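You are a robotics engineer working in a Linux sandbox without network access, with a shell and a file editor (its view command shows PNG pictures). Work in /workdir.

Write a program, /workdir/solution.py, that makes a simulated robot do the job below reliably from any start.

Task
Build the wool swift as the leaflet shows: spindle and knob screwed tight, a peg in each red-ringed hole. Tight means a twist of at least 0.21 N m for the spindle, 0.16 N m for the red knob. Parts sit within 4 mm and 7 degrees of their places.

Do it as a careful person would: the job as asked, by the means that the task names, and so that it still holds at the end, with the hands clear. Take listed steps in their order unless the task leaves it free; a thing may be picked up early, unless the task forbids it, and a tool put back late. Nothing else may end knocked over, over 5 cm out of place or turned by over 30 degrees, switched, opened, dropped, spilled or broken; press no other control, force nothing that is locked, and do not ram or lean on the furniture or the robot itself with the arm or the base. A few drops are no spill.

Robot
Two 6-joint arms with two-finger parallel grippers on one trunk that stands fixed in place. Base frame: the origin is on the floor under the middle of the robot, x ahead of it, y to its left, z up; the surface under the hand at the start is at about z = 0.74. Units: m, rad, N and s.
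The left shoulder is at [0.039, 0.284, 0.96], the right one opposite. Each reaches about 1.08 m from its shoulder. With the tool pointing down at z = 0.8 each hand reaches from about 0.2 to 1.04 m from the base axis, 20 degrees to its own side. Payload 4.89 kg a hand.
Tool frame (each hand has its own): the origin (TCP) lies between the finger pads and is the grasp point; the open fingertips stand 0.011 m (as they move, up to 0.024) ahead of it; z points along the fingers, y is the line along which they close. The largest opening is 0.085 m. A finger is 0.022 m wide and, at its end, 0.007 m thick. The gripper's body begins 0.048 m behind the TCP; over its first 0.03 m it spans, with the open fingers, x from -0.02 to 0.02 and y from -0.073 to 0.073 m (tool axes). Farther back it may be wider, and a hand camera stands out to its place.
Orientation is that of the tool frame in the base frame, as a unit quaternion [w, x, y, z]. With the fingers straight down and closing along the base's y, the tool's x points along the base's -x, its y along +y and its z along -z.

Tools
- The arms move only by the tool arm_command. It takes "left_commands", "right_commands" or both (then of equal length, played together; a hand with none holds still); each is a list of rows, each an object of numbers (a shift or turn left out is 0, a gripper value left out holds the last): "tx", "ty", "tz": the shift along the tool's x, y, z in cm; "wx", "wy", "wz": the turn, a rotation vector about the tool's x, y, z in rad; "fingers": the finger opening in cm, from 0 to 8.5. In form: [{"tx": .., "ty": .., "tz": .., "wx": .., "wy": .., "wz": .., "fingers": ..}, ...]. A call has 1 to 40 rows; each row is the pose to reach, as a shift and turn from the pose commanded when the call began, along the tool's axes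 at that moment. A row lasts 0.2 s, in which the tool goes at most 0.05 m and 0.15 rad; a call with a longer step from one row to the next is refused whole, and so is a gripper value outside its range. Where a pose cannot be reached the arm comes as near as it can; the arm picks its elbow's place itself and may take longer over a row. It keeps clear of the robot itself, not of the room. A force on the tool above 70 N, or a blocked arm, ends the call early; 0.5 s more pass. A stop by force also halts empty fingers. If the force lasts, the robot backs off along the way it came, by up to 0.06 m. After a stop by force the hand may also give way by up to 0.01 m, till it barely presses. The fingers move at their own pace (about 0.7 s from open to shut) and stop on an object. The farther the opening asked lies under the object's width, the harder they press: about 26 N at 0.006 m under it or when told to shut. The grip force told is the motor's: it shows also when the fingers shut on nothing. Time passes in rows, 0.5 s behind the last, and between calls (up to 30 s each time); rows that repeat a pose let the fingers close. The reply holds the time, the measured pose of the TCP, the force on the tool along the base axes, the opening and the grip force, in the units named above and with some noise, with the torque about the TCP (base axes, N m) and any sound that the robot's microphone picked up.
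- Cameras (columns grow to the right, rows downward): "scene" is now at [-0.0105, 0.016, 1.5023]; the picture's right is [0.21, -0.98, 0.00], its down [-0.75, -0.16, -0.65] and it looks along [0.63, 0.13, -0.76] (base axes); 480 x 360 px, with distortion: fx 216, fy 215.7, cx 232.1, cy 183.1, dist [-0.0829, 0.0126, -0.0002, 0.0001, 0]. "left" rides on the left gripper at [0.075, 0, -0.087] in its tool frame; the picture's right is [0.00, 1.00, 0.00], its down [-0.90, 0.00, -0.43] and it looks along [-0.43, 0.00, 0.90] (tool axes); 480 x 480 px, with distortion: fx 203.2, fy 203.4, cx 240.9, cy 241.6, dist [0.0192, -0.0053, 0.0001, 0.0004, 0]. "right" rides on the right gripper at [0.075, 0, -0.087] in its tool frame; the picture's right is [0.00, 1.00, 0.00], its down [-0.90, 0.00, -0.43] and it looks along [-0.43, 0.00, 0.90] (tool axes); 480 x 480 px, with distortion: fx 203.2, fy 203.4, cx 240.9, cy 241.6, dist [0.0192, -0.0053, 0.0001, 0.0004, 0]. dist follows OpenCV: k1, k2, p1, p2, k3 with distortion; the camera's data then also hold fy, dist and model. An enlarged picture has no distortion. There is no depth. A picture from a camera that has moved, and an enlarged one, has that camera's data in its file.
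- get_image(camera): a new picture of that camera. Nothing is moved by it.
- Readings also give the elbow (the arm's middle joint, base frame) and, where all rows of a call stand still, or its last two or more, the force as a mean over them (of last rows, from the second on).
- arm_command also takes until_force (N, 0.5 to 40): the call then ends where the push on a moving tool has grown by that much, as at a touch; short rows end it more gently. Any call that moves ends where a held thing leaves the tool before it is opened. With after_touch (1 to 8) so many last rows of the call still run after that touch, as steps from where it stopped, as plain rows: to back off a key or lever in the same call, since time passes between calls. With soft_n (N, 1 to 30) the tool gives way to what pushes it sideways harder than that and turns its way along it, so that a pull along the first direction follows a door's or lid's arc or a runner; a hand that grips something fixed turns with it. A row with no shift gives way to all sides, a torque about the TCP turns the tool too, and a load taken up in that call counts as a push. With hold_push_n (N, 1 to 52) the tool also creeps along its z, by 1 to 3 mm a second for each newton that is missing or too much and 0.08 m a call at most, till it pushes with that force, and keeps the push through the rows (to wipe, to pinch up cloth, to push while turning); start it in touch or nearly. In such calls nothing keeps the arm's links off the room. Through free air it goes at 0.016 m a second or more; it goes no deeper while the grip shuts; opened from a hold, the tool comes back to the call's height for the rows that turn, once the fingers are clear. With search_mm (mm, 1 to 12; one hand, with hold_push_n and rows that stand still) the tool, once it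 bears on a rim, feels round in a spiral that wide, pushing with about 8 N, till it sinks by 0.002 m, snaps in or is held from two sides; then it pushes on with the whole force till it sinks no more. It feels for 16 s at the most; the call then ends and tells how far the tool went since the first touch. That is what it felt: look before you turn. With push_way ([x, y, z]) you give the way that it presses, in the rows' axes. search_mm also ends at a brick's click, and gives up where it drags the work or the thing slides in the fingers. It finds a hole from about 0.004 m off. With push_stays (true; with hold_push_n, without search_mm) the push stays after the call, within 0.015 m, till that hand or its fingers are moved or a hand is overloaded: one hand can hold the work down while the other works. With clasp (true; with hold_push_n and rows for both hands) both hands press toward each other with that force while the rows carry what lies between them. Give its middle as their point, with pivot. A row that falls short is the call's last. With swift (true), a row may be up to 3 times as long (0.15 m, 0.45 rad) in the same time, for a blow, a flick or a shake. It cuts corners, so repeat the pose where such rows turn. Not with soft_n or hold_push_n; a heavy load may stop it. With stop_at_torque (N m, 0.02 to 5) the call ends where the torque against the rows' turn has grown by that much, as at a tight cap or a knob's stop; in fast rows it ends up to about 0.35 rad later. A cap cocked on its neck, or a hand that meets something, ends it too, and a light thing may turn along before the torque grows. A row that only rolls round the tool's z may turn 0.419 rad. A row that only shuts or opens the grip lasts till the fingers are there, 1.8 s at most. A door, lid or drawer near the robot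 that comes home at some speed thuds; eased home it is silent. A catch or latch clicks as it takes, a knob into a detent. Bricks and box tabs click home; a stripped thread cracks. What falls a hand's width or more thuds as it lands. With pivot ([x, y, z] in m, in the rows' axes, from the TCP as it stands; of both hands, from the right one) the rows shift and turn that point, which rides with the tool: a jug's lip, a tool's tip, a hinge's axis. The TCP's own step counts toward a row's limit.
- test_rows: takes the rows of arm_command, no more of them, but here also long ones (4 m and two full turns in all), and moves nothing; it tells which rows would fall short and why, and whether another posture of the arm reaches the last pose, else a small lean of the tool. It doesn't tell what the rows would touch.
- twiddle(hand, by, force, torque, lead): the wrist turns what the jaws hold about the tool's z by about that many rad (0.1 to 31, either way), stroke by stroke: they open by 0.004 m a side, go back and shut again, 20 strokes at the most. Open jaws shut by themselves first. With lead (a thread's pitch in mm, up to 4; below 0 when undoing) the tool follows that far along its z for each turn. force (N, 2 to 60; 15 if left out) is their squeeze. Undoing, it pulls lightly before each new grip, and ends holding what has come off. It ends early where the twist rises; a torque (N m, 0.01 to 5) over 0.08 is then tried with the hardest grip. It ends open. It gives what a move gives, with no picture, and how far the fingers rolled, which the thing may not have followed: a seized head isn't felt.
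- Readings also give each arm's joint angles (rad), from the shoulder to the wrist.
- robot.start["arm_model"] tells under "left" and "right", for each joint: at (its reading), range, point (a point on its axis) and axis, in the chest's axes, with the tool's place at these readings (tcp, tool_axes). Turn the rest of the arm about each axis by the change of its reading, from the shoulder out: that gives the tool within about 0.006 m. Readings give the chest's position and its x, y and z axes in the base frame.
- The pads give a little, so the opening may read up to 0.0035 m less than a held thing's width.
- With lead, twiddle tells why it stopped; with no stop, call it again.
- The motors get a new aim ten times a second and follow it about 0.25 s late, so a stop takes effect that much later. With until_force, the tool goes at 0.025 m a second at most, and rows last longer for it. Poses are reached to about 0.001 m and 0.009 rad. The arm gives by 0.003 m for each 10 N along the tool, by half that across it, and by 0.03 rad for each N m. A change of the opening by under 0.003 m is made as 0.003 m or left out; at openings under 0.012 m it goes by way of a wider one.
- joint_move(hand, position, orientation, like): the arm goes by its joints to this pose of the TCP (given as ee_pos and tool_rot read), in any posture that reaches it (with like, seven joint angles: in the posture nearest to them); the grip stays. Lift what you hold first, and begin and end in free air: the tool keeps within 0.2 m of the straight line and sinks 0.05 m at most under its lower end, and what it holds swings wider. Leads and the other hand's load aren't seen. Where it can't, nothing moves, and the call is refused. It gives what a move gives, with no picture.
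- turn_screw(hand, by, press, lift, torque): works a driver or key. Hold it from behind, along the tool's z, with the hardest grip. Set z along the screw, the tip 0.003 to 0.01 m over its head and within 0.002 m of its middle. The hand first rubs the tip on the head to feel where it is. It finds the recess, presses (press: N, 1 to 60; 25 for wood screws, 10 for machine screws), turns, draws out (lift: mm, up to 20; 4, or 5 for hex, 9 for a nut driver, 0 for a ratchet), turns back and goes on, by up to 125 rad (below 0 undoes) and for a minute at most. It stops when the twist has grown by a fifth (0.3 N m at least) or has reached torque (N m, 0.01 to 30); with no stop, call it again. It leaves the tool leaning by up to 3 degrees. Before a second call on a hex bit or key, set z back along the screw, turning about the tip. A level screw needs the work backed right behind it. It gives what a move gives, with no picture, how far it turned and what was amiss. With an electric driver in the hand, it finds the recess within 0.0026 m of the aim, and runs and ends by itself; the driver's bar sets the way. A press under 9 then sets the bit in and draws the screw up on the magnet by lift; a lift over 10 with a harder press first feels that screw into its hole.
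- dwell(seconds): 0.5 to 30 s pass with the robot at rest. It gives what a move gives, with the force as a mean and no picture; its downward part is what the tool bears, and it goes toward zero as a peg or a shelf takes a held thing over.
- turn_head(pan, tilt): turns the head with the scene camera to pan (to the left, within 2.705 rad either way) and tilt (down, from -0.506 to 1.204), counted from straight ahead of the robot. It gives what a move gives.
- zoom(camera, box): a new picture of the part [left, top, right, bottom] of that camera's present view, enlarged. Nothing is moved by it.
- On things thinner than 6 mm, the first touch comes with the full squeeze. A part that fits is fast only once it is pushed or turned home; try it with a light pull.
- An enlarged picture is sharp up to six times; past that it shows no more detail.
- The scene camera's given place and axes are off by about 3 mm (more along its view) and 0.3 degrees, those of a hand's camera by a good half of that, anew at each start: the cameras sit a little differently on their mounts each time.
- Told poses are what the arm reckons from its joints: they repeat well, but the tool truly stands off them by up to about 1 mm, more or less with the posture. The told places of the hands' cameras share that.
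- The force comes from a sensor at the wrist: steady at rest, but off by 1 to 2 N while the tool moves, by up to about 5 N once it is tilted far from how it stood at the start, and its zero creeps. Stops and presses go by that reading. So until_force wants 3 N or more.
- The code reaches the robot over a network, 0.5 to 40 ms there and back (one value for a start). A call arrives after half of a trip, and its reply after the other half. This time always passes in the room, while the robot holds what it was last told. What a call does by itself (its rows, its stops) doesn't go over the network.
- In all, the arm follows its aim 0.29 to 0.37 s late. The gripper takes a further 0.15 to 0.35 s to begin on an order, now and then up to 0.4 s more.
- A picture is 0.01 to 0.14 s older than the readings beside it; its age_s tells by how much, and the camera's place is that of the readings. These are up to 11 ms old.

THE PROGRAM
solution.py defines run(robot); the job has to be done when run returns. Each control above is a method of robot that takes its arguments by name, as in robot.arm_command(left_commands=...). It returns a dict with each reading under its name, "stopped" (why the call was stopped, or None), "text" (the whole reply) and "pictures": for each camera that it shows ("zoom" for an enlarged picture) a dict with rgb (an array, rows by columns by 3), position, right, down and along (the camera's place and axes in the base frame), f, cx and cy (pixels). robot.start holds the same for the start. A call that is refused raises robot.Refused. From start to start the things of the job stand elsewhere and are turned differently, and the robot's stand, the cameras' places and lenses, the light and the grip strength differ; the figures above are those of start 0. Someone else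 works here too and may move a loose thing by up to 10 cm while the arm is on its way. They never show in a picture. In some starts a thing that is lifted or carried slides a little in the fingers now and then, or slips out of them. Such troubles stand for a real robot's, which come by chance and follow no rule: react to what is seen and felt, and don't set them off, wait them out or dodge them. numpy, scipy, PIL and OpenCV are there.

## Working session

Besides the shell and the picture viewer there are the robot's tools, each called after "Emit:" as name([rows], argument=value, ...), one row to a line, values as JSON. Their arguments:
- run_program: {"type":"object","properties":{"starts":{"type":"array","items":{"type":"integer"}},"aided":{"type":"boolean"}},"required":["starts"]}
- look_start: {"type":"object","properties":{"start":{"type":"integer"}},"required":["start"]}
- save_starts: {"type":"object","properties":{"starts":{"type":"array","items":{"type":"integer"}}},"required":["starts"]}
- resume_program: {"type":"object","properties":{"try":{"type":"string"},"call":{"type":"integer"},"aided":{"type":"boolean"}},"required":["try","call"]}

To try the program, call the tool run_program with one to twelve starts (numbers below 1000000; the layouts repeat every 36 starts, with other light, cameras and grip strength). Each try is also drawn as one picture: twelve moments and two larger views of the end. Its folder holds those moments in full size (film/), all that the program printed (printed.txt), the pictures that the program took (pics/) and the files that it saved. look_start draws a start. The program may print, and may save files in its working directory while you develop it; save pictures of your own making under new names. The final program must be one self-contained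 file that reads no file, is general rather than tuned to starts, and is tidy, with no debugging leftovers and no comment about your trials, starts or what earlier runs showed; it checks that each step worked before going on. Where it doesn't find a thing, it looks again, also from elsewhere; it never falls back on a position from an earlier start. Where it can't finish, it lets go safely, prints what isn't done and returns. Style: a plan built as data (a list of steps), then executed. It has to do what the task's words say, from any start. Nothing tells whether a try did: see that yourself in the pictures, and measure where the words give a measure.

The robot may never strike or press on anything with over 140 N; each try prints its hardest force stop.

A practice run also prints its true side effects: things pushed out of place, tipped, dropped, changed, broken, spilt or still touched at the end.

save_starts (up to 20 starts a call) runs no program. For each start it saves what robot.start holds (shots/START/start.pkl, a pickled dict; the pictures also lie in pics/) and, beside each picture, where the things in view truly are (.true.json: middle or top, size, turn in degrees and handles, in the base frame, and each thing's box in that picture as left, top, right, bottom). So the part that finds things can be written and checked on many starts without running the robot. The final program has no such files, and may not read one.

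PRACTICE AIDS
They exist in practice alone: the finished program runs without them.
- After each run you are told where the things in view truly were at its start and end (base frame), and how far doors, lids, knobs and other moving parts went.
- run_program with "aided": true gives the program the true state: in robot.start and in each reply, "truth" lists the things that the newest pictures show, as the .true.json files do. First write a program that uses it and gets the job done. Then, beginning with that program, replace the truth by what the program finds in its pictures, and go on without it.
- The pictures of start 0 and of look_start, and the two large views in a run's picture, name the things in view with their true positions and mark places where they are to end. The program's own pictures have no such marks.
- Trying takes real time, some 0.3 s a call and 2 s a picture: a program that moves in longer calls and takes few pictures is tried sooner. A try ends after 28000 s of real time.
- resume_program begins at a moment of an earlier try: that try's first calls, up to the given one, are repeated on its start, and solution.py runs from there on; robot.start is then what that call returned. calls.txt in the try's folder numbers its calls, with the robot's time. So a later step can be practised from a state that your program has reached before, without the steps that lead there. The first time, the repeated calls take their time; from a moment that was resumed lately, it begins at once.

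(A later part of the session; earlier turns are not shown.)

Emit:
run_program(starts=[1], aided=true)

```text
start 1: the program ran to its end; ended at 76 s after 28 calls; force stops 0; side effects: none; picture: runs/019_start1/film.png
truly, at the start (base frame, m): lower foot middle [0.813, 0.265, 0.753], turned -166.0 degrees; upper foot middle [0.719, 0.091, 0.753], turned -34.0 degrees; wooden spacer middle [0.669, -0.144, 0.775], turned -90.0 degrees; bearing ring middle [0.638, -0.082, 0.768], turned -90.0 degrees; dark arm middle [0.878, 0.43, 0.749], turned 9.0 degrees; pale arm middle [0.822, 0.638, 0.749], turned 5.0 degrees; brass collar middle [0.589, -0.145, 0.768], turned -90.0 degrees; peg middle [0.848, -0.081, 0.798], turned -90.0 degrees; peg middle [0.849, -0.141, 0.798], turned -90.0 degrees; peg middle [0.793, -0.081, 0.798], turned -90.0 degrees; peg middle [0.794, -0.141, 0.798], turned -90.0 degrees; spindle middle [0.842, -0.254, 0.753], turned -178.0 degrees; red knob middle [0.734, -0.146, 0.776], turned -90.0 degrees; parts board middle [0.713, -0.112, 0.752], turned -90.0 degrees
truly, at the end (base frame, m): lower foot middle [0.498, 0.131, 0.753], turned 135.0 degrees; upper foot middle [0.719, 0.091, 0.753], turned -34.0 degrees; wooden spacer middle [0.669, -0.144, 0.775], turned -90.0 degrees; bearing ring middle [0.638, -0.082, 0.768], turned -90.0 degrees; dark arm middle [0.878, 0.43, 0.749], turned 9.0 degrees; pale arm middle [0.822, 0.638, 0.749], turned 5.0 degrees; brass collar middle [0.589, -0.145, 0.768], turned -90.0 degrees; peg middle [0.848, -0.081, 0.798], turned -90.0 degrees; peg middle [0.849, -0.141, 0.798], turned -90.0 degrees; peg middle [0.793, -0.081, 0.798], turned -90.0 degrees; peg middle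 [0.794, -0.141, 0.798], turned -90.0 degrees; spindle middle [0.842, -0.254, 0.753], turned -178.0 degrees; red knob middle [0.734, -0.146, 0.776], turned -90.0 degrees; parts board middle [0.713, -0.112, 0.752], turned -90.0 degrees; sieve plate middle [0.66, -0.83, 0.752], turned -90.0 degrees; lavender basket middle [0.72, -0.745, 0.775], turned -90.0 degrees
<run_path>.Trouble: no clear way for the left arm
```

```bash
cd /workdir; cat $(ls -d runs/* | tail -1)/log.txt
```

```text
[14 25s] >> Done: find the parts.
[14 25s]   plan lower foot l w45/61 lean0 yaw14 [0.815 0.265 0.753] 
[17 55s]   track ov001 lower foot OK 0.97/92 (0.7 -0.2 -0.6) (0.1) err(2.6 -0.1 0.0) yaw0.5 
[17 55s]   plan lower foot l w45/61 lean0 yaw14 [0.816 0.265 0.753] 
[19 60s]   feel l 4 free (-0.2 0.5 0.7) F [-0.6, -0.3, 0.6]
[20 60s]   track ov002 lower foot OK 0.91/72 (-0.0 -0.0 -0.9) (0.1) err(2.6 -0.1 0.0) yaw0.5 
[21 63s]   shut l (44.7) 25.2
[24 69s]   grasp ov003 lower foot 0.60/57 0.66/56 (0.6 0.1 -1.3) (-0.0 -0.8 -0.1) err(1.1 -1.1 1.2) yaw0.2 tilt1
[25 73s]   feel l 4 hit (-0.5 0.5 9.4) F [0.0, 0.2, -1.7]
[28 76s]   track ov004 lower foot OK 0.97/88 (1.1 -0.2 -0.7) (0.0) err(2.7 -0.7 0.0) yaw-0.2 
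[28 76s] >> Done: lay the lower foot, notch up.
[28 76s] CRASH Traceback (most recent call last):
  File "solution.py", line 1755, in run
    try: _run(robot)
         ~~~~^^^^^^^
  File "solution.py", line 1674, in run
    skill(builder, *arguments)
    ~~~~~^^^^^^^^^^^^^^^^^^^^^
  File "solution.py", line 1614, in calibrate
    self.travel(arm, above @ spin(Z * roll * DEG), fingers=85 * MM)
    ~~~~~~~~~~~^^^^^^^^^^^^^^^^^^^^^^^^^^^^^^^^^^^^^^^^^^^^^^^^^^^^
  File "solution.py", line 1277, in travel
    self.cross(arm, goal, fingers)
    ~~~~~~~~~~^^^^^^^^^^^^^^^^^^^^
  File "solution.py", line 1313, in cross
    raise Trouble(f"no clear way for the {arm.side} arm")
<run_path>.Trouble: no clear way for the left arm
```

```bash
cd /workdir && wc -l src/*.py dev/trace.py && cat src/a_geometry.py src/b_models.py
```

```text
  180 src/a_geometry.py
  240 src/b_models.py
  173 src/c_vision.py
  142 src/d_search.py
  201 src/e_arm.py
  152 src/f_bench.py
  158 src/g_grips.py
  137 src/h_moves.py
  266 src/i_builder.py
   26 src/j_plan.py
   83 dev/trace.py
 1758 total
"""Builds the wool swift of the leaflet with two arms and their hand cameras.

Every part has a small model. A survey finds the parts roughly, and before each grasp and each
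fit the model's edges are matched to a close picture. The leaflet's steps are listed in PLAN.
"""
import functools
import itertools
from dataclasses import dataclass, field

import cv2
import numpy as np
from scipy.spatial.transform import Rotation

MM = 0.001
DEG = np.pi / 180
TABLE = 0.74
X, Y, Z = np.eye(3)


class Trouble(Exception):
    """A step did not go as it should."""


# ---------------------------------------------------------------- poses and solids

def frame(place=(0, 0, 0), turn=(0, 0, 0)):
    """A 4 x 4 pose from a place and a rotation vector."""
    pose = np.eye(4)
    pose[:3, :3] = cv2.Rodrigues(np.array(turn, float))[0]
    pose[:3, 3] = place
    return pose


def spin(turn):
    return frame(turn=turn)


def inverse(pose):
    back = np.eye(4)
    back[:3, :3] = pose[:3, :3].T
    back[:3, 3] = -pose[:3, :3].T @ pose[:3, 3]
    return back


def carry(pose, points):
    """Points of a frame, given in the frame that holds its pose."""
    return np.asarray(points) @ pose[:3, :3].T + pose[:3, 3]


def raised(pose, height):
    return frame(Z * height) @ pose


def turned_about(pose, centre, turn):
    return frame(centre, turn) @ frame(-np.asarray(centre)) @ pose


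def turn_of(pose):
    return Rotation.from_matrix(pose[:3, :3]).as_rotvec()


def unit(vector):
    return vector / np.maximum(np.linalg.norm(vector, axis=-1, keepdims=True), 1e-12)


def swing(start, end):
    """The shortest turn from one direction to another."""
    axis = np.cross(start, end)
    return unit(axis) * np.arctan2(np.linalg.norm(axis), np.dot(start, end))


def angle_between(first, second):
    return float(np.arctan2(np.linalg.norm(np.cross(first, second)), np.dot(first, second)))


def wrapped(angle, period=2 * np.pi):
    return (angle + period / 2) % period - period / 2


def bearing(vector):
    return float(np.arctan2(vector[1], vector[0]))


def gap(first, second):
    """The distance between the origins of two poses."""
    return float(np.linalg.norm(first[:3, 3] - second[:3, 3]))


def spread(low, high, step):
    return np.linspace(low, high, max(2, int(np.ceil(abs(high - low) / step)) + 1))


def crowding(distance, least, enough):
    """Zero with enough room, rising to one at the least that will do, and infinite below that."""
    return np.inf if distance < least else max(0.0, (enough - distance) / (enough - least))


def cheapest(options, judge, patience=np.inf):
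    """The best of (cost, option) pairs. A slow judge turns an option into (further cost, result)."""
    best, choice = np.inf, None
    for cost, option in sorted(options, key=lambda pair: pair[0]):
        if cost >= best or patience <= 0:
            break
        further, result = judge(option)
        patience -= np.isfinite(further)
        if cost + further < best:
            best, choice = cost + further, result
    return best, choice


@dataclass
class Solid:
    """A box, or a cylinder along its own z, with these half sizes."""
    pose: np.ndarray
    half: np.ndarray
    is_round: bool = False

    def moved(self, pose):
        return Solid(pose @ self.pose, self.half, self.is_round)

    def local(self, points):
        return (points - self.pose[:3, 3]) @ self.pose[:3, :3]

    def distance(self, points):
        """The signed distance of each point from the surface."""
        local = np.abs(self.local(points))
        if self.is_round:
            over = np.stack([np.hypot(local[..., 0], local[..., 1]), local[..., 2]], -1) - self.half[1:]
        else:
            over = local - self.half
        return np.linalg.norm(np.maximum(over, 0), axis=-1) + np.minimum(over.max(-1), 0)

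    def hides(self, eye, points, margin):
        """Which points this solid, grown by a margin, hides from the eye."""
        start = self.local(eye)
        way = self.local(points) - start
        way[np.abs(way) < 1e-9] = 1e-9
        half = np.maximum(self.half + margin, 1e-5)
        ends = np.stack([(-half - start) / way, (half - start) / way])
        enter, leave = ends.min(0).max(-1), ends.max(0).min(-1)
        if self.is_round:
            square = (way[:, :2] ** 2).sum(-1)
            middle = -(way[:, :2] @ start[:2]) / square
            chord = np.sqrt(np.maximum(middle ** 2 - (start[:2] @ start[:2] - half[0] ** 2) / square, 0))
            enter, leave = np.maximum(enter, middle - chord), np.minimum(leave, middle + chord)
        return np.maximum(enter, 0) < np.minimum(leave, 1)

    def skin(self, step):
        """Points spread over the surface."""
        axes = [spread(-half, half, step) for half in self.half]
        if self.is_round:
            angles = spread(0, 2 * np.pi, step / self.half[0])[1:]
            points = [(self.half[0] * np.cos(a), self.half[0] * np.sin(a), z) for a in angles for z in axes[2]]
            points += [(0, 0, -self.half[2]), (0, 0, self.half[2])]
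        else:
            grid = np.stack(np.meshgrid(*axes), -1).reshape(-1, 3)
            points = grid[(np.abs(grid) > self.half - 1e-9).any(-1)]
        return carry(self.pose, points)


def block(xs, ys, zs):
    """A box from its spans in mm."""
    spans = np.array([xs, ys, zs]) * MM
    return Solid(frame(spans.mean(1)), np.abs(spans[:, 1] - spans[:, 0]) / 2)


def drum(radius, low, high):
    """A cylinder round the z axis from its measures in mm."""
    return Solid(frame(Z * (low + high) / 2 * MM), np.array([radius, radius, (high - low) / 2]) * MM, True)


def clearance(points, solids, enough=0.05):
    """The least distance from the points to the solids, counted up to what is enough."""
    low, high = points.min(0), points.max(0)
    middle, radius = (low + high) / 2, np.linalg.norm(high - low) / 2
    least = enough
    for solid in solids:
        if np.linalg.norm(solid.pose[:3, 3] - middle) - np.linalg.norm(solid.half) - radius < least:
            least = min(least, float(solid.distance(points).min()))
    return least


# ---------------------------------------------------------------- the parts' and the hand's shapes

@dataclass
class Shape:
    """What a thing fills and shows. Edges are short strokes: (middle, half span) pairs."""
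    solids: list
    strokes: list = field(default_factory=list)
    barrels: list = field(default_factory=list)

    def line(self, start, end, step=6):
        start, end = np.array(start, float), np.array(end, float)
        count = int(np.ceil(np.linalg.norm(end - start) / step))
        span = (end - start) / count
        self.strokes += [np.array([start + span * (i + 0.5), span / 2]) * MM for i in range(count)]

    def circle(self, radius, z, x=0, count=None, lobe=0.0):
        count = count or int(np.clip(radius * 3, 16, 48))
        angles = np.arange(2 * count + 1) * np.pi / count
        radii = radius * (1 + lobe * np.cos(8 * angles))
        rim = np.stack([x + radii * np.cos(angles), radii * np.sin(angles), np.full_like(angles, z)], -1) * MM
        self.strokes += [np.array([rim[i], (rim[i + 1] - rim[i - 1]) / 2]) for i in range(1, 2 * count, 2)]

    def edges(self, eye):
        """All strokes, with the outlines of the round sections as seen from the eye."""
        outline = Shape([])
        for radius, low, high in self.barrels:
            opening = np.arccos(min(1.0, radius * MM / max(np.hypot(*eye[:2]), 1e-6)))
            for angle in bearing(eye) + np.array([opening, -opening]):
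                x, y = radius * np.cos(angle), radius * np.sin(angle)
                outline.line((x, y, low), (x, y, high), step=2.5)
        return np.array(self.strokes + outline.strokes)

    def skin(self):
        return np.vstack([solid.skin(6 * MM) for solid in self.solids])


def bar_shape(length, width, height, notch_up, peg_holes=()):
    """A bar with a half-lap notch and a bore in its middle. The origin is the bar's middle."""
    x, y, z, notch = length / 2, width / 2, height / 2, width / 2 + 0.3
    shape = Shape([block((notch, x), (-y, y), (-z, z)), block((-x, -notch), (-y, y), (-z, z)),
                   block((-notch - 1, notch + 1), (-y, y), (-z, 0) if notch_up else (0, z))])
    open_z = z if notch_up else -z
    for side in (1, -1):
        shape.line((-x, side * y, -open_z), (x, side * y, -open_z))
        shape.line((-notch, side * y, 0), (notch, side * y, 0))
        shape.line((side * (notch + 0.3), -y, open_z * 0.9), (side * (notch + 0.3), y, open_z * 0.9), step=4)
        for level in (z, -z):
            shape.line((side * x, -y, level), (side * x, y, level), step=3)
        for end in (1, -1):
            shape.line((end * (notch + 2), side * y, open_z), (end * x, side * y, open_z))
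        for along in peg_holes:
            shape.circle(5.4, z, side * along, count=12)
            if along == RED_RING:
                shape.circle(13.0, z, side * along)
    shape.circle(4.25, 0 if notch_up else z, count=20)
    return shape


def notch_shape():
    """The two edges that show on top of a foot only if its notch is up."""
    shape = Shape([])
    for x in (-23.5, 23.5):
        shape.line((x, -19, 12.3), (x, 19, 12.3), step=9)
    return shape


def ring_shape(radius, height):
    shape = Shape([drum(radius, -height / 2, height / 2)], barrels=[(radius, -height / 2, height / 2)])
    shape.circle(radius, height / 2)
    shape.circle(radius, -height / 2)
    shape.circle(5.6, height / 2)
    return shape


def spindle_shape():
    """The origin is the middle of the thumb wheel; z runs along the long shaft."""
    shape = Shape([drum(3.7, -28, -6), drum(16, -6.3, 6.3), drum(4, 6, 77.3)],
                  barrels=[(3.6, -26, -8), (16, -6, 6), (4, 8, 67), (3.6, 68, 76)])
    for radius, z in ((15.7, 6.6), (15.7, -6.6), (3.4, 77.6), (3.2, -27.6)):
        shape.circle(radius, z)
    return shape


def knob_shape():
    shape = Shape([drum(15.4, -12.5, 1), drum(14.4, 1, 8.5), drum(7, 8.5, 12.5)])
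    for radius, z in ((16.4, -12.5), (16.4, 1), (15.3, 8.5)):
        shape.circle(radius, z, count=64, lobe=0.036)
    return shape


def peg_shape():
    """The origin is the middle of the shoulder that rests on the arm; the head is up."""
    shape = Shape([drum(5, -15, 0), drum(8.5, 0, 5), drum(7, 5, 73), drum(9.5, 73, 80), drum(5, 80, 85)],
                  barrels=[(5, -14, -1), (8.5, 0, 5), (7, 11, 66), (9.5, 73, 80)])
    for radius, z in ((8.5, 0), (9.5, 80), (5, -14.5)):
        shape.circle(radius, z)
    return shape


def board_shape():
    shape = Shape([block((-65, 65), (-160, 160), (-12, 12))])
    corners = [(65, 160), (-65, 160), (-65, -160), (65, -160)]
    for z in (12, -12):
        for start, end in zip(corners, corners[1:] + corners[:1]):
            shape.line((*start, z), (*end, z))
    return shape


def leaflet_shape():
    """A card that leans back along +x. The origin is the middle of its lower edge."""
    slope = np.array([0.58, 0, 0.815])
    shape = Shape([Solid(frame(slope * 163 * MM + X * 3 * MM, swing(Z, slope)), np.array([2, 210, 163]) * MM)])
    shape.line((0, -210, 2), (0, 210, 2))
    for y in (-210, 210):
        shape.line((0, y, 2), slope * 80 + (0, y, 2), step=3)
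    return shape


def tip_reach(opening):
    """How far the fingertips stand ahead of the TCP."""
    return float(np.interp(opening / MM, (20, 36, 45, 60, 70, 85), (24, 22.9, 21.7, 18.8, 16, 10.8))) * MM


def hand_solids(opening):
    """The gripper, its camera and the wrist in the tool frame."""
    half, tip = opening / MM / 2, tip_reach(opening) / MM
    solids = [block((-17, 17), (-17, 17), (-60, -48)), block((-17, 17), (-40, 40), (-100, -60)),
              block((-53, -30), (-16, 16), (-120, -80)), drum(40, -142, -95), drum(45, -290, -142)]
    for side in (1, -1):
        solids += [block((-11, 11), (side * half, side * (half + 7)), (tip - 7, tip)),
                   block((-11, 11), (side * half, side * (half + 13.5)), (tip - 38, tip - 6.5)),
                   block((-15, 15), (side * (half + 1), side * (half + 32)), (tip - 56, tip - 38))]
        links = [((half + 7, tip - 43), (12.7, -76), 19.5), ((half + 26, tip - 50), (63, -62 - half * 0.66), 17.5)]
        for start, end, width in links:
            start, end = (np.array([0, side * y, z]) * MM for y, z in (start, end))
            solids.append(Solid(frame((start + end) / 2, swing(Z, unit(start - end))),
                                np.array([width * MM, 6 * MM, np.linalg.norm(end - start) / 2 + 5 * MM])))
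    return solids


@functools.cache
def hand_skin(opening_mm):
    solids = hand_solids(opening_mm * MM) + [CAMERA_BODY]
    return np.vstack([solid.skin(12 * MM if solid.is_round else 6 * MM) for solid in solids])


CAMERA_BODY = block((66, 102), (-22, 22), (-116, -78))
RED_RING = 150
PEG_HOLES = (80, 115, RED_RING, 180)

# Colours as spans of log(red / green), log(blue / green) and brightness.
GREEN = ((-0.45, -0.08), (-0.35, -0.05), (0.1, 0.9))
BROWN = ((0.17, 0.70), (-0.70, -0.05), (0.1, 0.72))
CREAM = ((0.00, 0.14), (-0.32, -0.07), (0.6, 1.1))
PINE = ((0.04, 0.28), (-0.55, -0.12), (0.45, 1.1))
BRASS = ((0.03, 0.35), (-1.20, -0.25), (0.3, 1.1))
RED = ((0.55, 2.50), (-0.25, 0.20), (0.0, 0.7))
WHITE = ((-0.04, 0.05), (-0.06, 0.04), (0.7, 1.1))
STEEL = ((-0.22, 0.04), (-0.04, 0.20), (0.1, 1.1))


@dataclass
class Hold:
    """Where the pads may take a part, in mm: how high on its axis, its width there, how far the tips
    may pass that point, how far along a bar, and whether they close along the axis."""
    height: float
    width: float
    depth: float
    aside: float = 0.0
    on_faces: bool = False
    cost: float = 0.0


@dataclass(eq=False)
class Kind:
    """A sort of thing: its shape, its colour at some spots, its ways to rest on a flat top and to be held."""
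    shape: Shape
    colour: tuple
    spots: np.ndarray
    rests: list
    holds: list = field(default_factory=list)
    is_round: bool = False
    period: float = np.pi

    @property
    def radius(self):
        return float(np.linalg.norm(np.array(self.shape.strokes)[:, 0], axis=-1).max())

    def period_at(self, pose):
        """After what turn about the vertical the thing looks the same; zero if after any."""
        return self.period if is_upright(pose) else 2 * np.pi


def is_upright(pose):
    return abs(pose[2, 2]) > 0.9


def spots(xs, ys, zs):
    return np.array(list(itertools.product(xs, ys, zs)), float) * MM


def resting(height, lean=0.0):
    return frame(Z * height * MM, Y * lean * DEG)


def bar_kind(length, width, height, notch_up, colour, peg_holes=()):
    along = [x for x in np.linspace(-length / 2 + 6, length / 2 - 6, 14) if abs(abs(x) - RED_RING) > 14 and abs(x) > 28]
    depth = height / 2 - 2
    holds = [Hold(0, width, depth, width / 2 + 15), Hold(0, width, depth, -width / 2 - 15, cost=0.7),
             Hold(0, width, depth, width / 2 + 35, cost=1.5)]
    return Kind(bar_shape(length, width, height, notch_up, peg_holes), colour,
                spots(along, (-width / 3.2, width / 3.2), [height / 2]), [resting(height / 2)], holds)


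def ring_kind(radius, height, colour):
    middle = (radius + 6) / 2 / np.sqrt(2)
    return Kind(ring_shape(radius, height), colour, spots((-middle, middle), (-middle, middle), [height / 2]),
                [resting(height / 2), resting(radius, 90)], [Hold(0, 2 * radius, 8)], True, 0.0)


FOOT_BELOW = bar_kind(260, 45, 26, True, GREEN)
FOOT_ABOVE = bar_kind(260, 45, 26, False, GREEN)
ARM_BELOW = bar_kind(400, 36, 18, True, BROWN, PEG_HOLES)
ARM_ABOVE = bar_kind(400, 36, 18, False, CREAM, PEG_HOLES)
SPACER = ring_kind(18.75, 22, BROWN)
BEARING = ring_kind(20.75, 9, WHITE)
COLLAR = ring_kind(12.8, 9, BRASS)
KNOB = Kind(knob_shape(), RED, spots((-7, 7), (-7, 7), [11]), [resting(12.5), resting(16, 90)],
            [Hold(-4, 33, 6)], True, np.pi / 4)
WHEEL = Hold(0, 32, 12)
SHAFT = Hold(27, 8, 6)
SPINDLE = Kind(spindle_shape(), STEEL, spots([0], [0], (-15, 0, 20, 40, 60)), [resting(16.8, 99.8)],
               [SHAFT, WHEEL, Hold(0, 14, -5.5, on_faces=True, cost=0.8)], True, 0.0)
PEG = Kind(peg_shape(), CREAM, spots([0], [0], (5, 20, 35, 50, 65, 77)), [resting(8.5, 89.2)],
           [Hold(76, 19, 15), Hold(40, 14, 6)], True, 0.0)
BOARD = Kind(board_shape(), PINE, spots((-55, 0, 55), range(-150, 151, 50), [12]), [resting(12)])
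LEAFLET = Kind(leaflet_shape(), WHITE, spots([5], range(-200, 201, 25), [7]), [resting(0)], period=2 * np.pi)
```

```bash
cd /workdir && cat src/c_vision.py src/d_search.py
```

```text
# ---------------------------------------------------------------- pictures and edge matching

class Picture:
    """One picture with its camera's corrected pose and the solids of the hand that took it."""

    def __init__(self, data, correction, hand):
        self.told = frame(data["position"])
        self.told[:3, :3] = np.stack([data["right"], data["down"], data["along"]], -1)
        self.pose = self.told @ correction
        self.focal = float(data["f"])
        self.centre = np.array([data["cx"], data["cy"]], float)
        self.rgb = cv2.GaussianBlur(np.asarray(data["rgb"], np.float32) / 255, (0, 0), 0.8)
        self.hand = hand

    @property
    def eye(self):
        return self.pose[:3, 3]

    def pixels(self, points):
        local = carry(inverse(self.pose), points)
        return self.focal * local[..., :2] / np.maximum(local[..., 2:], 1e-3) + self.centre

    def colours(self, pixels):
        maps = pixels.reshape(len(pixels), -1, 2).astype(np.float32)
        found = cv2.remap(self.rgb, maps, None, cv2.INTER_LINEAR, borderMode=cv2.BORDER_REPLICATE)
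        return found.reshape(*pixels.shape[:-1], 3)

    def shows(self, points, own=(), others=()):
        """Which points lie in the picture, hidden neither by their own thing nor by anything else."""
        pixels = self.pixels(points)
        shown = ((pixels > 3) & (pixels < np.array(self.rgb.shape[1::-1]) - 4)).all(-1)
        for solids, margin in ((own, -0.25 * MM), (others, 0.8 * MM), (self.hand, 1.5 * MM)):
            for solid in solids:
                shown[shown] &= ~solid.hides(self.eye, points[shown], margin)
        return shown


class EdgeProfiles:
    """How strongly a picture changes across each visible stroke of a model, near where it is expected."""

    def __init__(self, picture, bodies, others, reach):
        own = [solid.moved(pose) for shape, pose in bodies for solid in shape.solids]
        points, spans = [], []
        for shape, pose in bodies:
            strokes = shape.edges(carry(inverse(pose), picture.eye))
            points.append(carry(pose, strokes[:, 0]))
            spans.append(strokes[:, 1] @ pose[:3, :3].T)
        points, spans = np.vstack(points), np.vstack(spans)
        shown = picture.shows(points, own, others)
        self.picture, self.points = picture, points[shown]
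        self.pixels = picture.pixels(self.points)
        along = picture.pixels(self.points + spans[shown]) - self.pixels
        self.normals = unit(along)[:, ::-1] * (1, -1)
        self.scale = picture.focal / np.linalg.norm(self.points - picture.eye, axis=-1)
        self.half = int(min(reach * self.scale.max(initial=0), 150)) + 4
        self.strength = np.zeros((len(self.points), 2 * self.half + 1), np.float32)
        if len(self.points):
            across = np.arange(-self.half - 1, self.half + 2)[None, :, None, None] * self.normals[:, None, None]
            taps = np.linspace(-0.8, 0.8, 5)[None, None, :, None] * along[:, None, None]
            colour = picture.colours(self.pixels[:, None, None] + across + taps).mean(2)
            self.strength = np.linalg.norm(colour[:, 2:] - colour[:, :-2], axis=-1) / 2

    def shifts(self, twists, centre):
        """Pixels by which each stroke moves along its normal, for each small motion about a centre."""
        moves = twists[:, None, :3] + np.cross(twists[:, None, 3:], self.points - centre)
        moved = self.picture.pixels(self.points + moves * 0.01)
        return ((moved - self.pixels) * self.normals).sum(-1).T / 0.01

    def votes(self, shifts, slack):
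        """For each column of shifts, the summed edge evidence within some slack of the shifted strokes."""
        evidence = self.strength / (self.strength + 0.03)
        width = 2 * int(round(slack * np.median(self.scale))) + 1
        evidence = cv2.blur(cv2.dilate(evidence, np.ones((1, width), np.uint8)), (width, 1))
        columns = np.clip(np.rint(shifts).astype(int) + self.half, 0, 2 * self.half)
        return np.take_along_axis(evidence, columns, 1).sum(0)

    def nearest(self, slack):
        """The offset in pixels of the best edge near each stroke, and the trust in it."""
        strength = self.strength
        offsets = np.arange(1 - self.half, self.half)
        left, middle, right = strength[:, :-2], strength[:, 1:-1], strength[:, 2:]
        width = np.maximum(slack * self.scale, 1.2)[:, None]
        merit = (middle >= left) * (middle > right) * middle / (middle + 0.02) * np.exp(-0.5 * (offsets / width) ** 2)
        rows, best = np.arange(len(merit)), merit.argmax(1)
        left, middle, right = left[rows, best], middle[rows, best], right[rows, best]
        fraction = np.clip((right - left) / np.maximum(2 * (2 * middle - left - right), 1e-6), -0.5, 0.5)
        return offsets[best] + fraction, merit[rows, best]


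def twists_of(axes, shift=(0, 0, 0), turn=(0, 0, 0)):
    """Motions along and about the axes of a pose, by these mm and degrees; those of size zero are left out."""
    rows = [np.r_[axis * size * MM, 0, 0, 0] for axis, size in zip(axes[:3, :3].T, shift) if size]
    rows += [np.r_[0, 0, 0, axis * size * DEG] for axis, size in zip(axes[:3, :3].T, turn) if size]
    return np.array(rows).reshape(-1, 6)


def motion(twist, centre):
    return frame(centre + twist[:3], twist[3:]) @ frame(-centre)


@dataclass
class Match:
    """The motion that brings a model onto the picture's edges, and the share of strokes that found one,
    taken for the motion that they pin down worst."""
    motion: np.ndarray
    support: float
    strokes: int


def match(pictures, bodies, others, centre, wide, fine):
    """Fits rigidly joined bodies: a search over the wide motions, then least squares over all motions."""
    size = max(np.linalg.norm(carry(pose, np.array(shape.strokes)[:, 0]) - centre, axis=-1).max()
               for shape, pose in bodies)
    travels = np.linalg.norm(wide[:, :3], axis=-1) + size * np.linalg.norm(wide[:, 3:], axis=-1)

    def profiles(moved, reach):
        placed = [(shape, moved @ pose) for shape, pose in bodies]
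        found = [EdgeProfiles(picture, placed, others, reach) for picture in pictures]
        return [each for each in found if len(each.points)]

    moved = np.eye(4)
    for share in (1.0, 0.22):
        slack = max(share * travels.max() / 20, 0.15 * MM)
        steps = [spread(-share, share, 2 * slack / travel) for travel in travels]
        grid = np.stack(np.meshgrid(*steps), -1).reshape(-1, len(wide))
        views = profiles(moved, share * travels.sum())
        if not views:
            return Match(np.eye(4), 0.0, 0)
        votes = sum(view.votes(view.shifts(wide, carry(moved, centre)) @ grid.T, slack) for view in views)
        best = grid[np.argmax(votes * (1 - 0.01 * (grid ** 2).sum(-1)))]
        moved = motion(best @ wide, carry(moved, centre)) @ moved

    twists = np.vstack([wide, fine])
    total = np.zeros(len(twists))
    for slack in (0.9, 0.6, 0.4, 0.3, 0.3):
        views = profiles(moved, 3 * slack * MM)
        if not views:
            return Match(np.eye(4), 0.0, 0)
        shifts = np.vstack([view.shifts(twists, carry(moved, centre)) for view in views])
        offsets, trust = np.hstack([view.nearest(slack * MM) for view in views])
        weighted = shifts.T * trust / 1.5 ** 2
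        step = np.linalg.solve(weighted @ shifts + np.eye(len(twists)), weighted @ offsets - total)
        total += step
        moved = motion(step @ twists, carry(moved, centre)) @ moved
    telling = np.c_[np.ones(len(trust)), shifts[:, :len(wide)] ** 2]
    return Match(moved, float(((trust > 0.25) @ telling / (telling.sum(0) + 1e-9)).min()), len(trust))


def mount_correction(pictures, shape, pose, others):
    """How the camera truly sits, from pictures of one resting part taken with the hand turned differently."""
    mount_sizes, part_twists = ((2.5, 2.5, 2.5), (0.25, 0.25, 0.25)), twists_of(np.eye(4), (9, 9, 0.3), (0, 0, 3))
    lying = twists_of(np.eye(4), (7, 7, 0), (0, 0, 2))
    centre = pose[:3, 3]
    rows, offsets, trusts, correction = [], [], [], inverse(pictures[0].told) @ pictures[0].pose
    for picture in pictures:
        found = match([picture], [(shape, pose)], others, centre, lying, twists_of(np.eye(4), (0, 0, 3), (0.3, 0.3, 0)))
        if found.support < 0.5:
            continue
        view = EdgeProfiles(picture, [(shape, found.motion @ pose)], others, MM)
        offset, trust = view.nearest(0.3 * MM)
        expected = picture.pixels(carry(inverse(found.motion), view.points))
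        offsets.append(offset + ((view.pixels - expected) * view.normals).sum(-1))
        trusts.append(trust)
        rows.append(np.hstack([-view.shifts(twists_of(picture.pose, *mount_sizes), picture.eye),
                               view.shifts(part_twists, centre)]))
    if len(rows) < 3:
        raise Trouble("too few good pictures to check the camera's mount")
    shifts, offsets = np.vstack(rows), np.hstack(offsets)
    weighted = shifts.T * np.hstack(trusts) / 3.0 ** 2
    step = np.linalg.solve(weighted @ shifts + np.eye(shifts.shape[1]), weighted @ offsets)
    return correction @ motion(step[:6] @ twists_of(np.eye(4), *mount_sizes), np.zeros(3))


# ---------------------------------------------------------------- finding things anywhere on the table

def likeness(rgb, colour):
    """How well colours agree with a colour's spans, from 0 to 1."""
    red, green, blue = np.moveaxis(rgb + 0.02, -1, 0)
    miss = 0.0
    for value, (low, high), soft in zip((np.log(red / green), np.log(blue / green), green), colour, (0.05, 0.04, 0.12)):
        miss = miss + ((value - np.clip(value, low, high)) / soft) ** 2
    return np.exp(-miss)


def colour_share(pictures, kind, pose, others=()):
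    """How well the visible spots of a thing show its colour."""
    points = carry(pose, kind.spots)
    found = [likeness(picture.colours(picture.pixels(points)[None])[0], kind.colour)[picture.shows(points, (), others)]
             for picture in pictures]
    found = np.hstack(found)
    return float(found.mean()) if len(found) else 0.5


class TopView:
    """Pictures merged into a view from above of one level: its colours and its edges in eight directions."""
    CELL = 3 * MM
    LOW, HIGH = np.array([0.15, -0.66]), np.array([1.2, 1.08])

    def __init__(self, pictures, height):
        cells = np.rint((self.HIGH - self.LOW) / self.CELL).astype(int)
        xs, ys = (low + (np.arange(2 * count) - 0.5) * self.CELL / 2 for low, count in zip(self.LOW, cells))
        fine = np.stack([*np.meshgrid(xs, ys, indexing="ij"), np.full((len(xs), len(ys)), height)], -1)
        self.steepness = np.zeros(cells, np.float32)
        self.rgb = np.zeros((*cells, 3), np.float32)
        self.edges = np.zeros((8, *cells), np.float32)
        for picture in pictures:
            self.add(picture, fine, tuple(cells[::-1]))

    def add(self, picture, fine, size):
        sparse = fine[2::4, 2::4]
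        shown = picture.shows(sparse.reshape(-1, 3)).reshape(sparse.shape[:2]).astype(np.uint8)
        steepness = cv2.erode(shown, np.ones((3, 3), np.uint8)) * unit(picture.eye - sparse)[..., 2]
        steepness = cv2.resize(steepness.astype(np.float32), size, interpolation=cv2.INTER_NEAREST)
        better = steepness > self.steepness
        rgb = picture.colours(picture.pixels(fine))
        down, across = (cv2.Sobel(rgb, cv2.CV_32F, *order) / 8 for order in ((0, 1), (1, 0)))
        xx, yy, xy = (down ** 2).sum(-1), (across ** 2).sum(-1), (down * across).sum(-1)
        size_of_change = np.sqrt(np.hypot(xx - yy, 2 * xy))
        direction = np.arctan2(2 * xy, xx - yy) / 2
        for index in range(8):
            agreement = np.maximum(np.cos(2 * (direction - index * np.pi / 8)), 0) ** 2
            evidence = cv2.dilate(agreement * size_of_change / (size_of_change + 0.04), np.ones((3, 3), np.uint8))
            self.edges[index][better] = cv2.resize(evidence, size, interpolation=cv2.INTER_AREA)[better]
        self.rgb[better] = cv2.resize(rgb, size, interpolation=cv2.INTER_AREA)[better]
        self.steepness = np.maximum(self.steepness, steepness)

    def candidates(self, kind, rest):
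        """The most likely poses of a thing that rests so, best first."""
        eye = carry(inverse(rest), Z * 9.0)
        strokes = kind.shape.edges(eye)
        for solid in kind.shape.solids:
            strokes = strokes[~solid.hides(eye, strokes[:, 0], -0.3 * MM)]
        heights = carry(rest, strokes[:, 0])[:, 2]
        strokes = strokes[np.abs(heights - level_of(kind, rest)) < 11 * MM]
        strokes = strokes[np.linspace(0, len(strokes) - 1, min(len(strokes), 70)).astype(int)]
        rim = int(kind.radius / self.CELL) + 3
        layers = np.pad(np.vstack([self.edges, likeness(self.rgb, kind.colour)[None].astype(np.float32)]),
                        ((0, 0), (rim, rim), (rim, rim)))
        rows, columns = self.steepness.shape

        def mean_under(points, layer_numbers):
            total = np.zeros((rows, columns), np.float32)
            for (row, column), layer in zip(np.rint(points[:, :2] / self.CELL).astype(int) + rim, layer_numbers):
                total += layers[layer, row:row + rows, column:column + columns]
            return total / len(points)

        best, best_yaw = np.zeros((2, rows, columns), np.float32)
        for yaw in spread(0, kind.period_at(rest), 5 * MM / kind.radius)[:-1]:
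            pose = spin(Z * yaw) @ rest
            spans = strokes[:, 1] @ pose[:3, :3].T
            directions = np.rint(np.arctan2(spans[:, 1], spans[:, 0]) / (np.pi / 8) + 4).astype(int) % 8
            score = (mean_under(carry(pose, strokes[:, 0]), directions)
                     * (0.15 + mean_under(carry(pose, kind.spots), itertools.repeat(8))))
            best_yaw[score > best] = yaw
            best = np.maximum(best, score)
        for _ in range(40):
            row, column = np.unravel_index(best.argmax(), best.shape)
            yield frame((*(self.LOW + self.CELL * np.array([row, column])), 0), Z * best_yaw[row, column]) @ rest
            cv2.circle(best, (int(column), int(row)), max(4, int(0.3 * kind.radius / self.CELL)), 0.0, -1)

    def front_edge(self):
        """Where the table ends toward the robot: the nearest strong step from floor colours to the bluer top."""
        red, green, blue = np.moveaxis(self.rgb + 0.02, -1, 0)
        ys = self.LOW[1] + self.CELL * np.arange(red.shape[1])
        seen = (self.steepness > 0) & (ys > -0.3) & (ys < 0.7)
        rows = np.flatnonzero((seen.sum(1) > 100) & (self.LOW[0] + self.CELL * np.arange(len(red)) < 0.6))
        blueness = np.array([np.median(np.log(blue / red)[row, seen[row]]) for row in rows])
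        rises = np.array([np.median(blueness[i:i + 5]) - np.median(blueness[max(i - 5, 0):i]) for i in range(3, len(rows) - 5)])
        strong = np.flatnonzero(rises > 0.07)
        first = strong[0] + 3 + np.argmax(np.diff(blueness)[strong[0] + 2:strong[0] + 8]) if len(strong) else 3
        return float(self.LOW[0] + self.CELL * rows[first])


def level_of(kind, rest):
    """The height at which a resting thing shows its outline best."""
    return float(carry(rest, kind.spots)[:, 2].mean())


def flat_twists(kind, pose, reach):
    """The motions left to a thing that rests on a top: along it and, unless it is an upright ring, about its normal."""
    turn = min(reach * MM / kind.radius, kind.period_at(pose) / 2, 23 * DEG)
    along = pose[:3, 0] if is_upright(pose) else pose[:3, 2]
    return twists_of(spin(Z * bearing(along)), (reach, reach, 0), (0, 0, turn / DEG))


def looks_right(pictures, kind, pose, others=()):
    """How well the pictures show a thing's colour at this pose, from 0 to 1; the feet are told apart by the notch."""
    share = colour_share(pictures, kind, pose, others)
    if kind is FOOT_BELOW or kind is FOOT_ABOVE:
        views = [EdgeProfiles(picture, [(notch_shape(), pose)], others, 2 * MM) for picture in pictures]
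        edges = np.hstack([view.strength.max(1) for view in views])
        if len(edges) > 3 and (np.median(edges) > 0.028) != (kind is FOOT_BELOW):
            return 0.0
    return share


def refit(pictures, kind, pose, reach, others=()):
    """The merit and the pose of a resting thing, fitted within so many mm of a guess."""
    near = [picture for picture in pictures if picture.shows(carry(pose, kind.spots)).any()]
    if not near:
        return 0.0, pose
    found = match(near, [(kind.shape, pose)], others, pose[:3, 3], flat_twists(kind, pose, reach), HEIGHT_PLAY)
    fitted = found.motion @ pose
    return found.support * looks_right(near, kind, fitted, others), raised(fitted, pose[2, 3] - fitted[2, 3])


def sightings(pictures, kind, rest, allowed, count=4):
    """Rough poses of a thing that rests so, as (merit, pose) pairs."""
    guesses = filter(allowed, TopView(pictures, level_of(kind, rest)).candidates(kind, rest))
    return [refit(pictures, kind, pose, 6) for pose in itertools.islice(guesses, count)]


HEIGHT_PLAY = twists_of(np.eye(4), (0, 0, 0.5))
```

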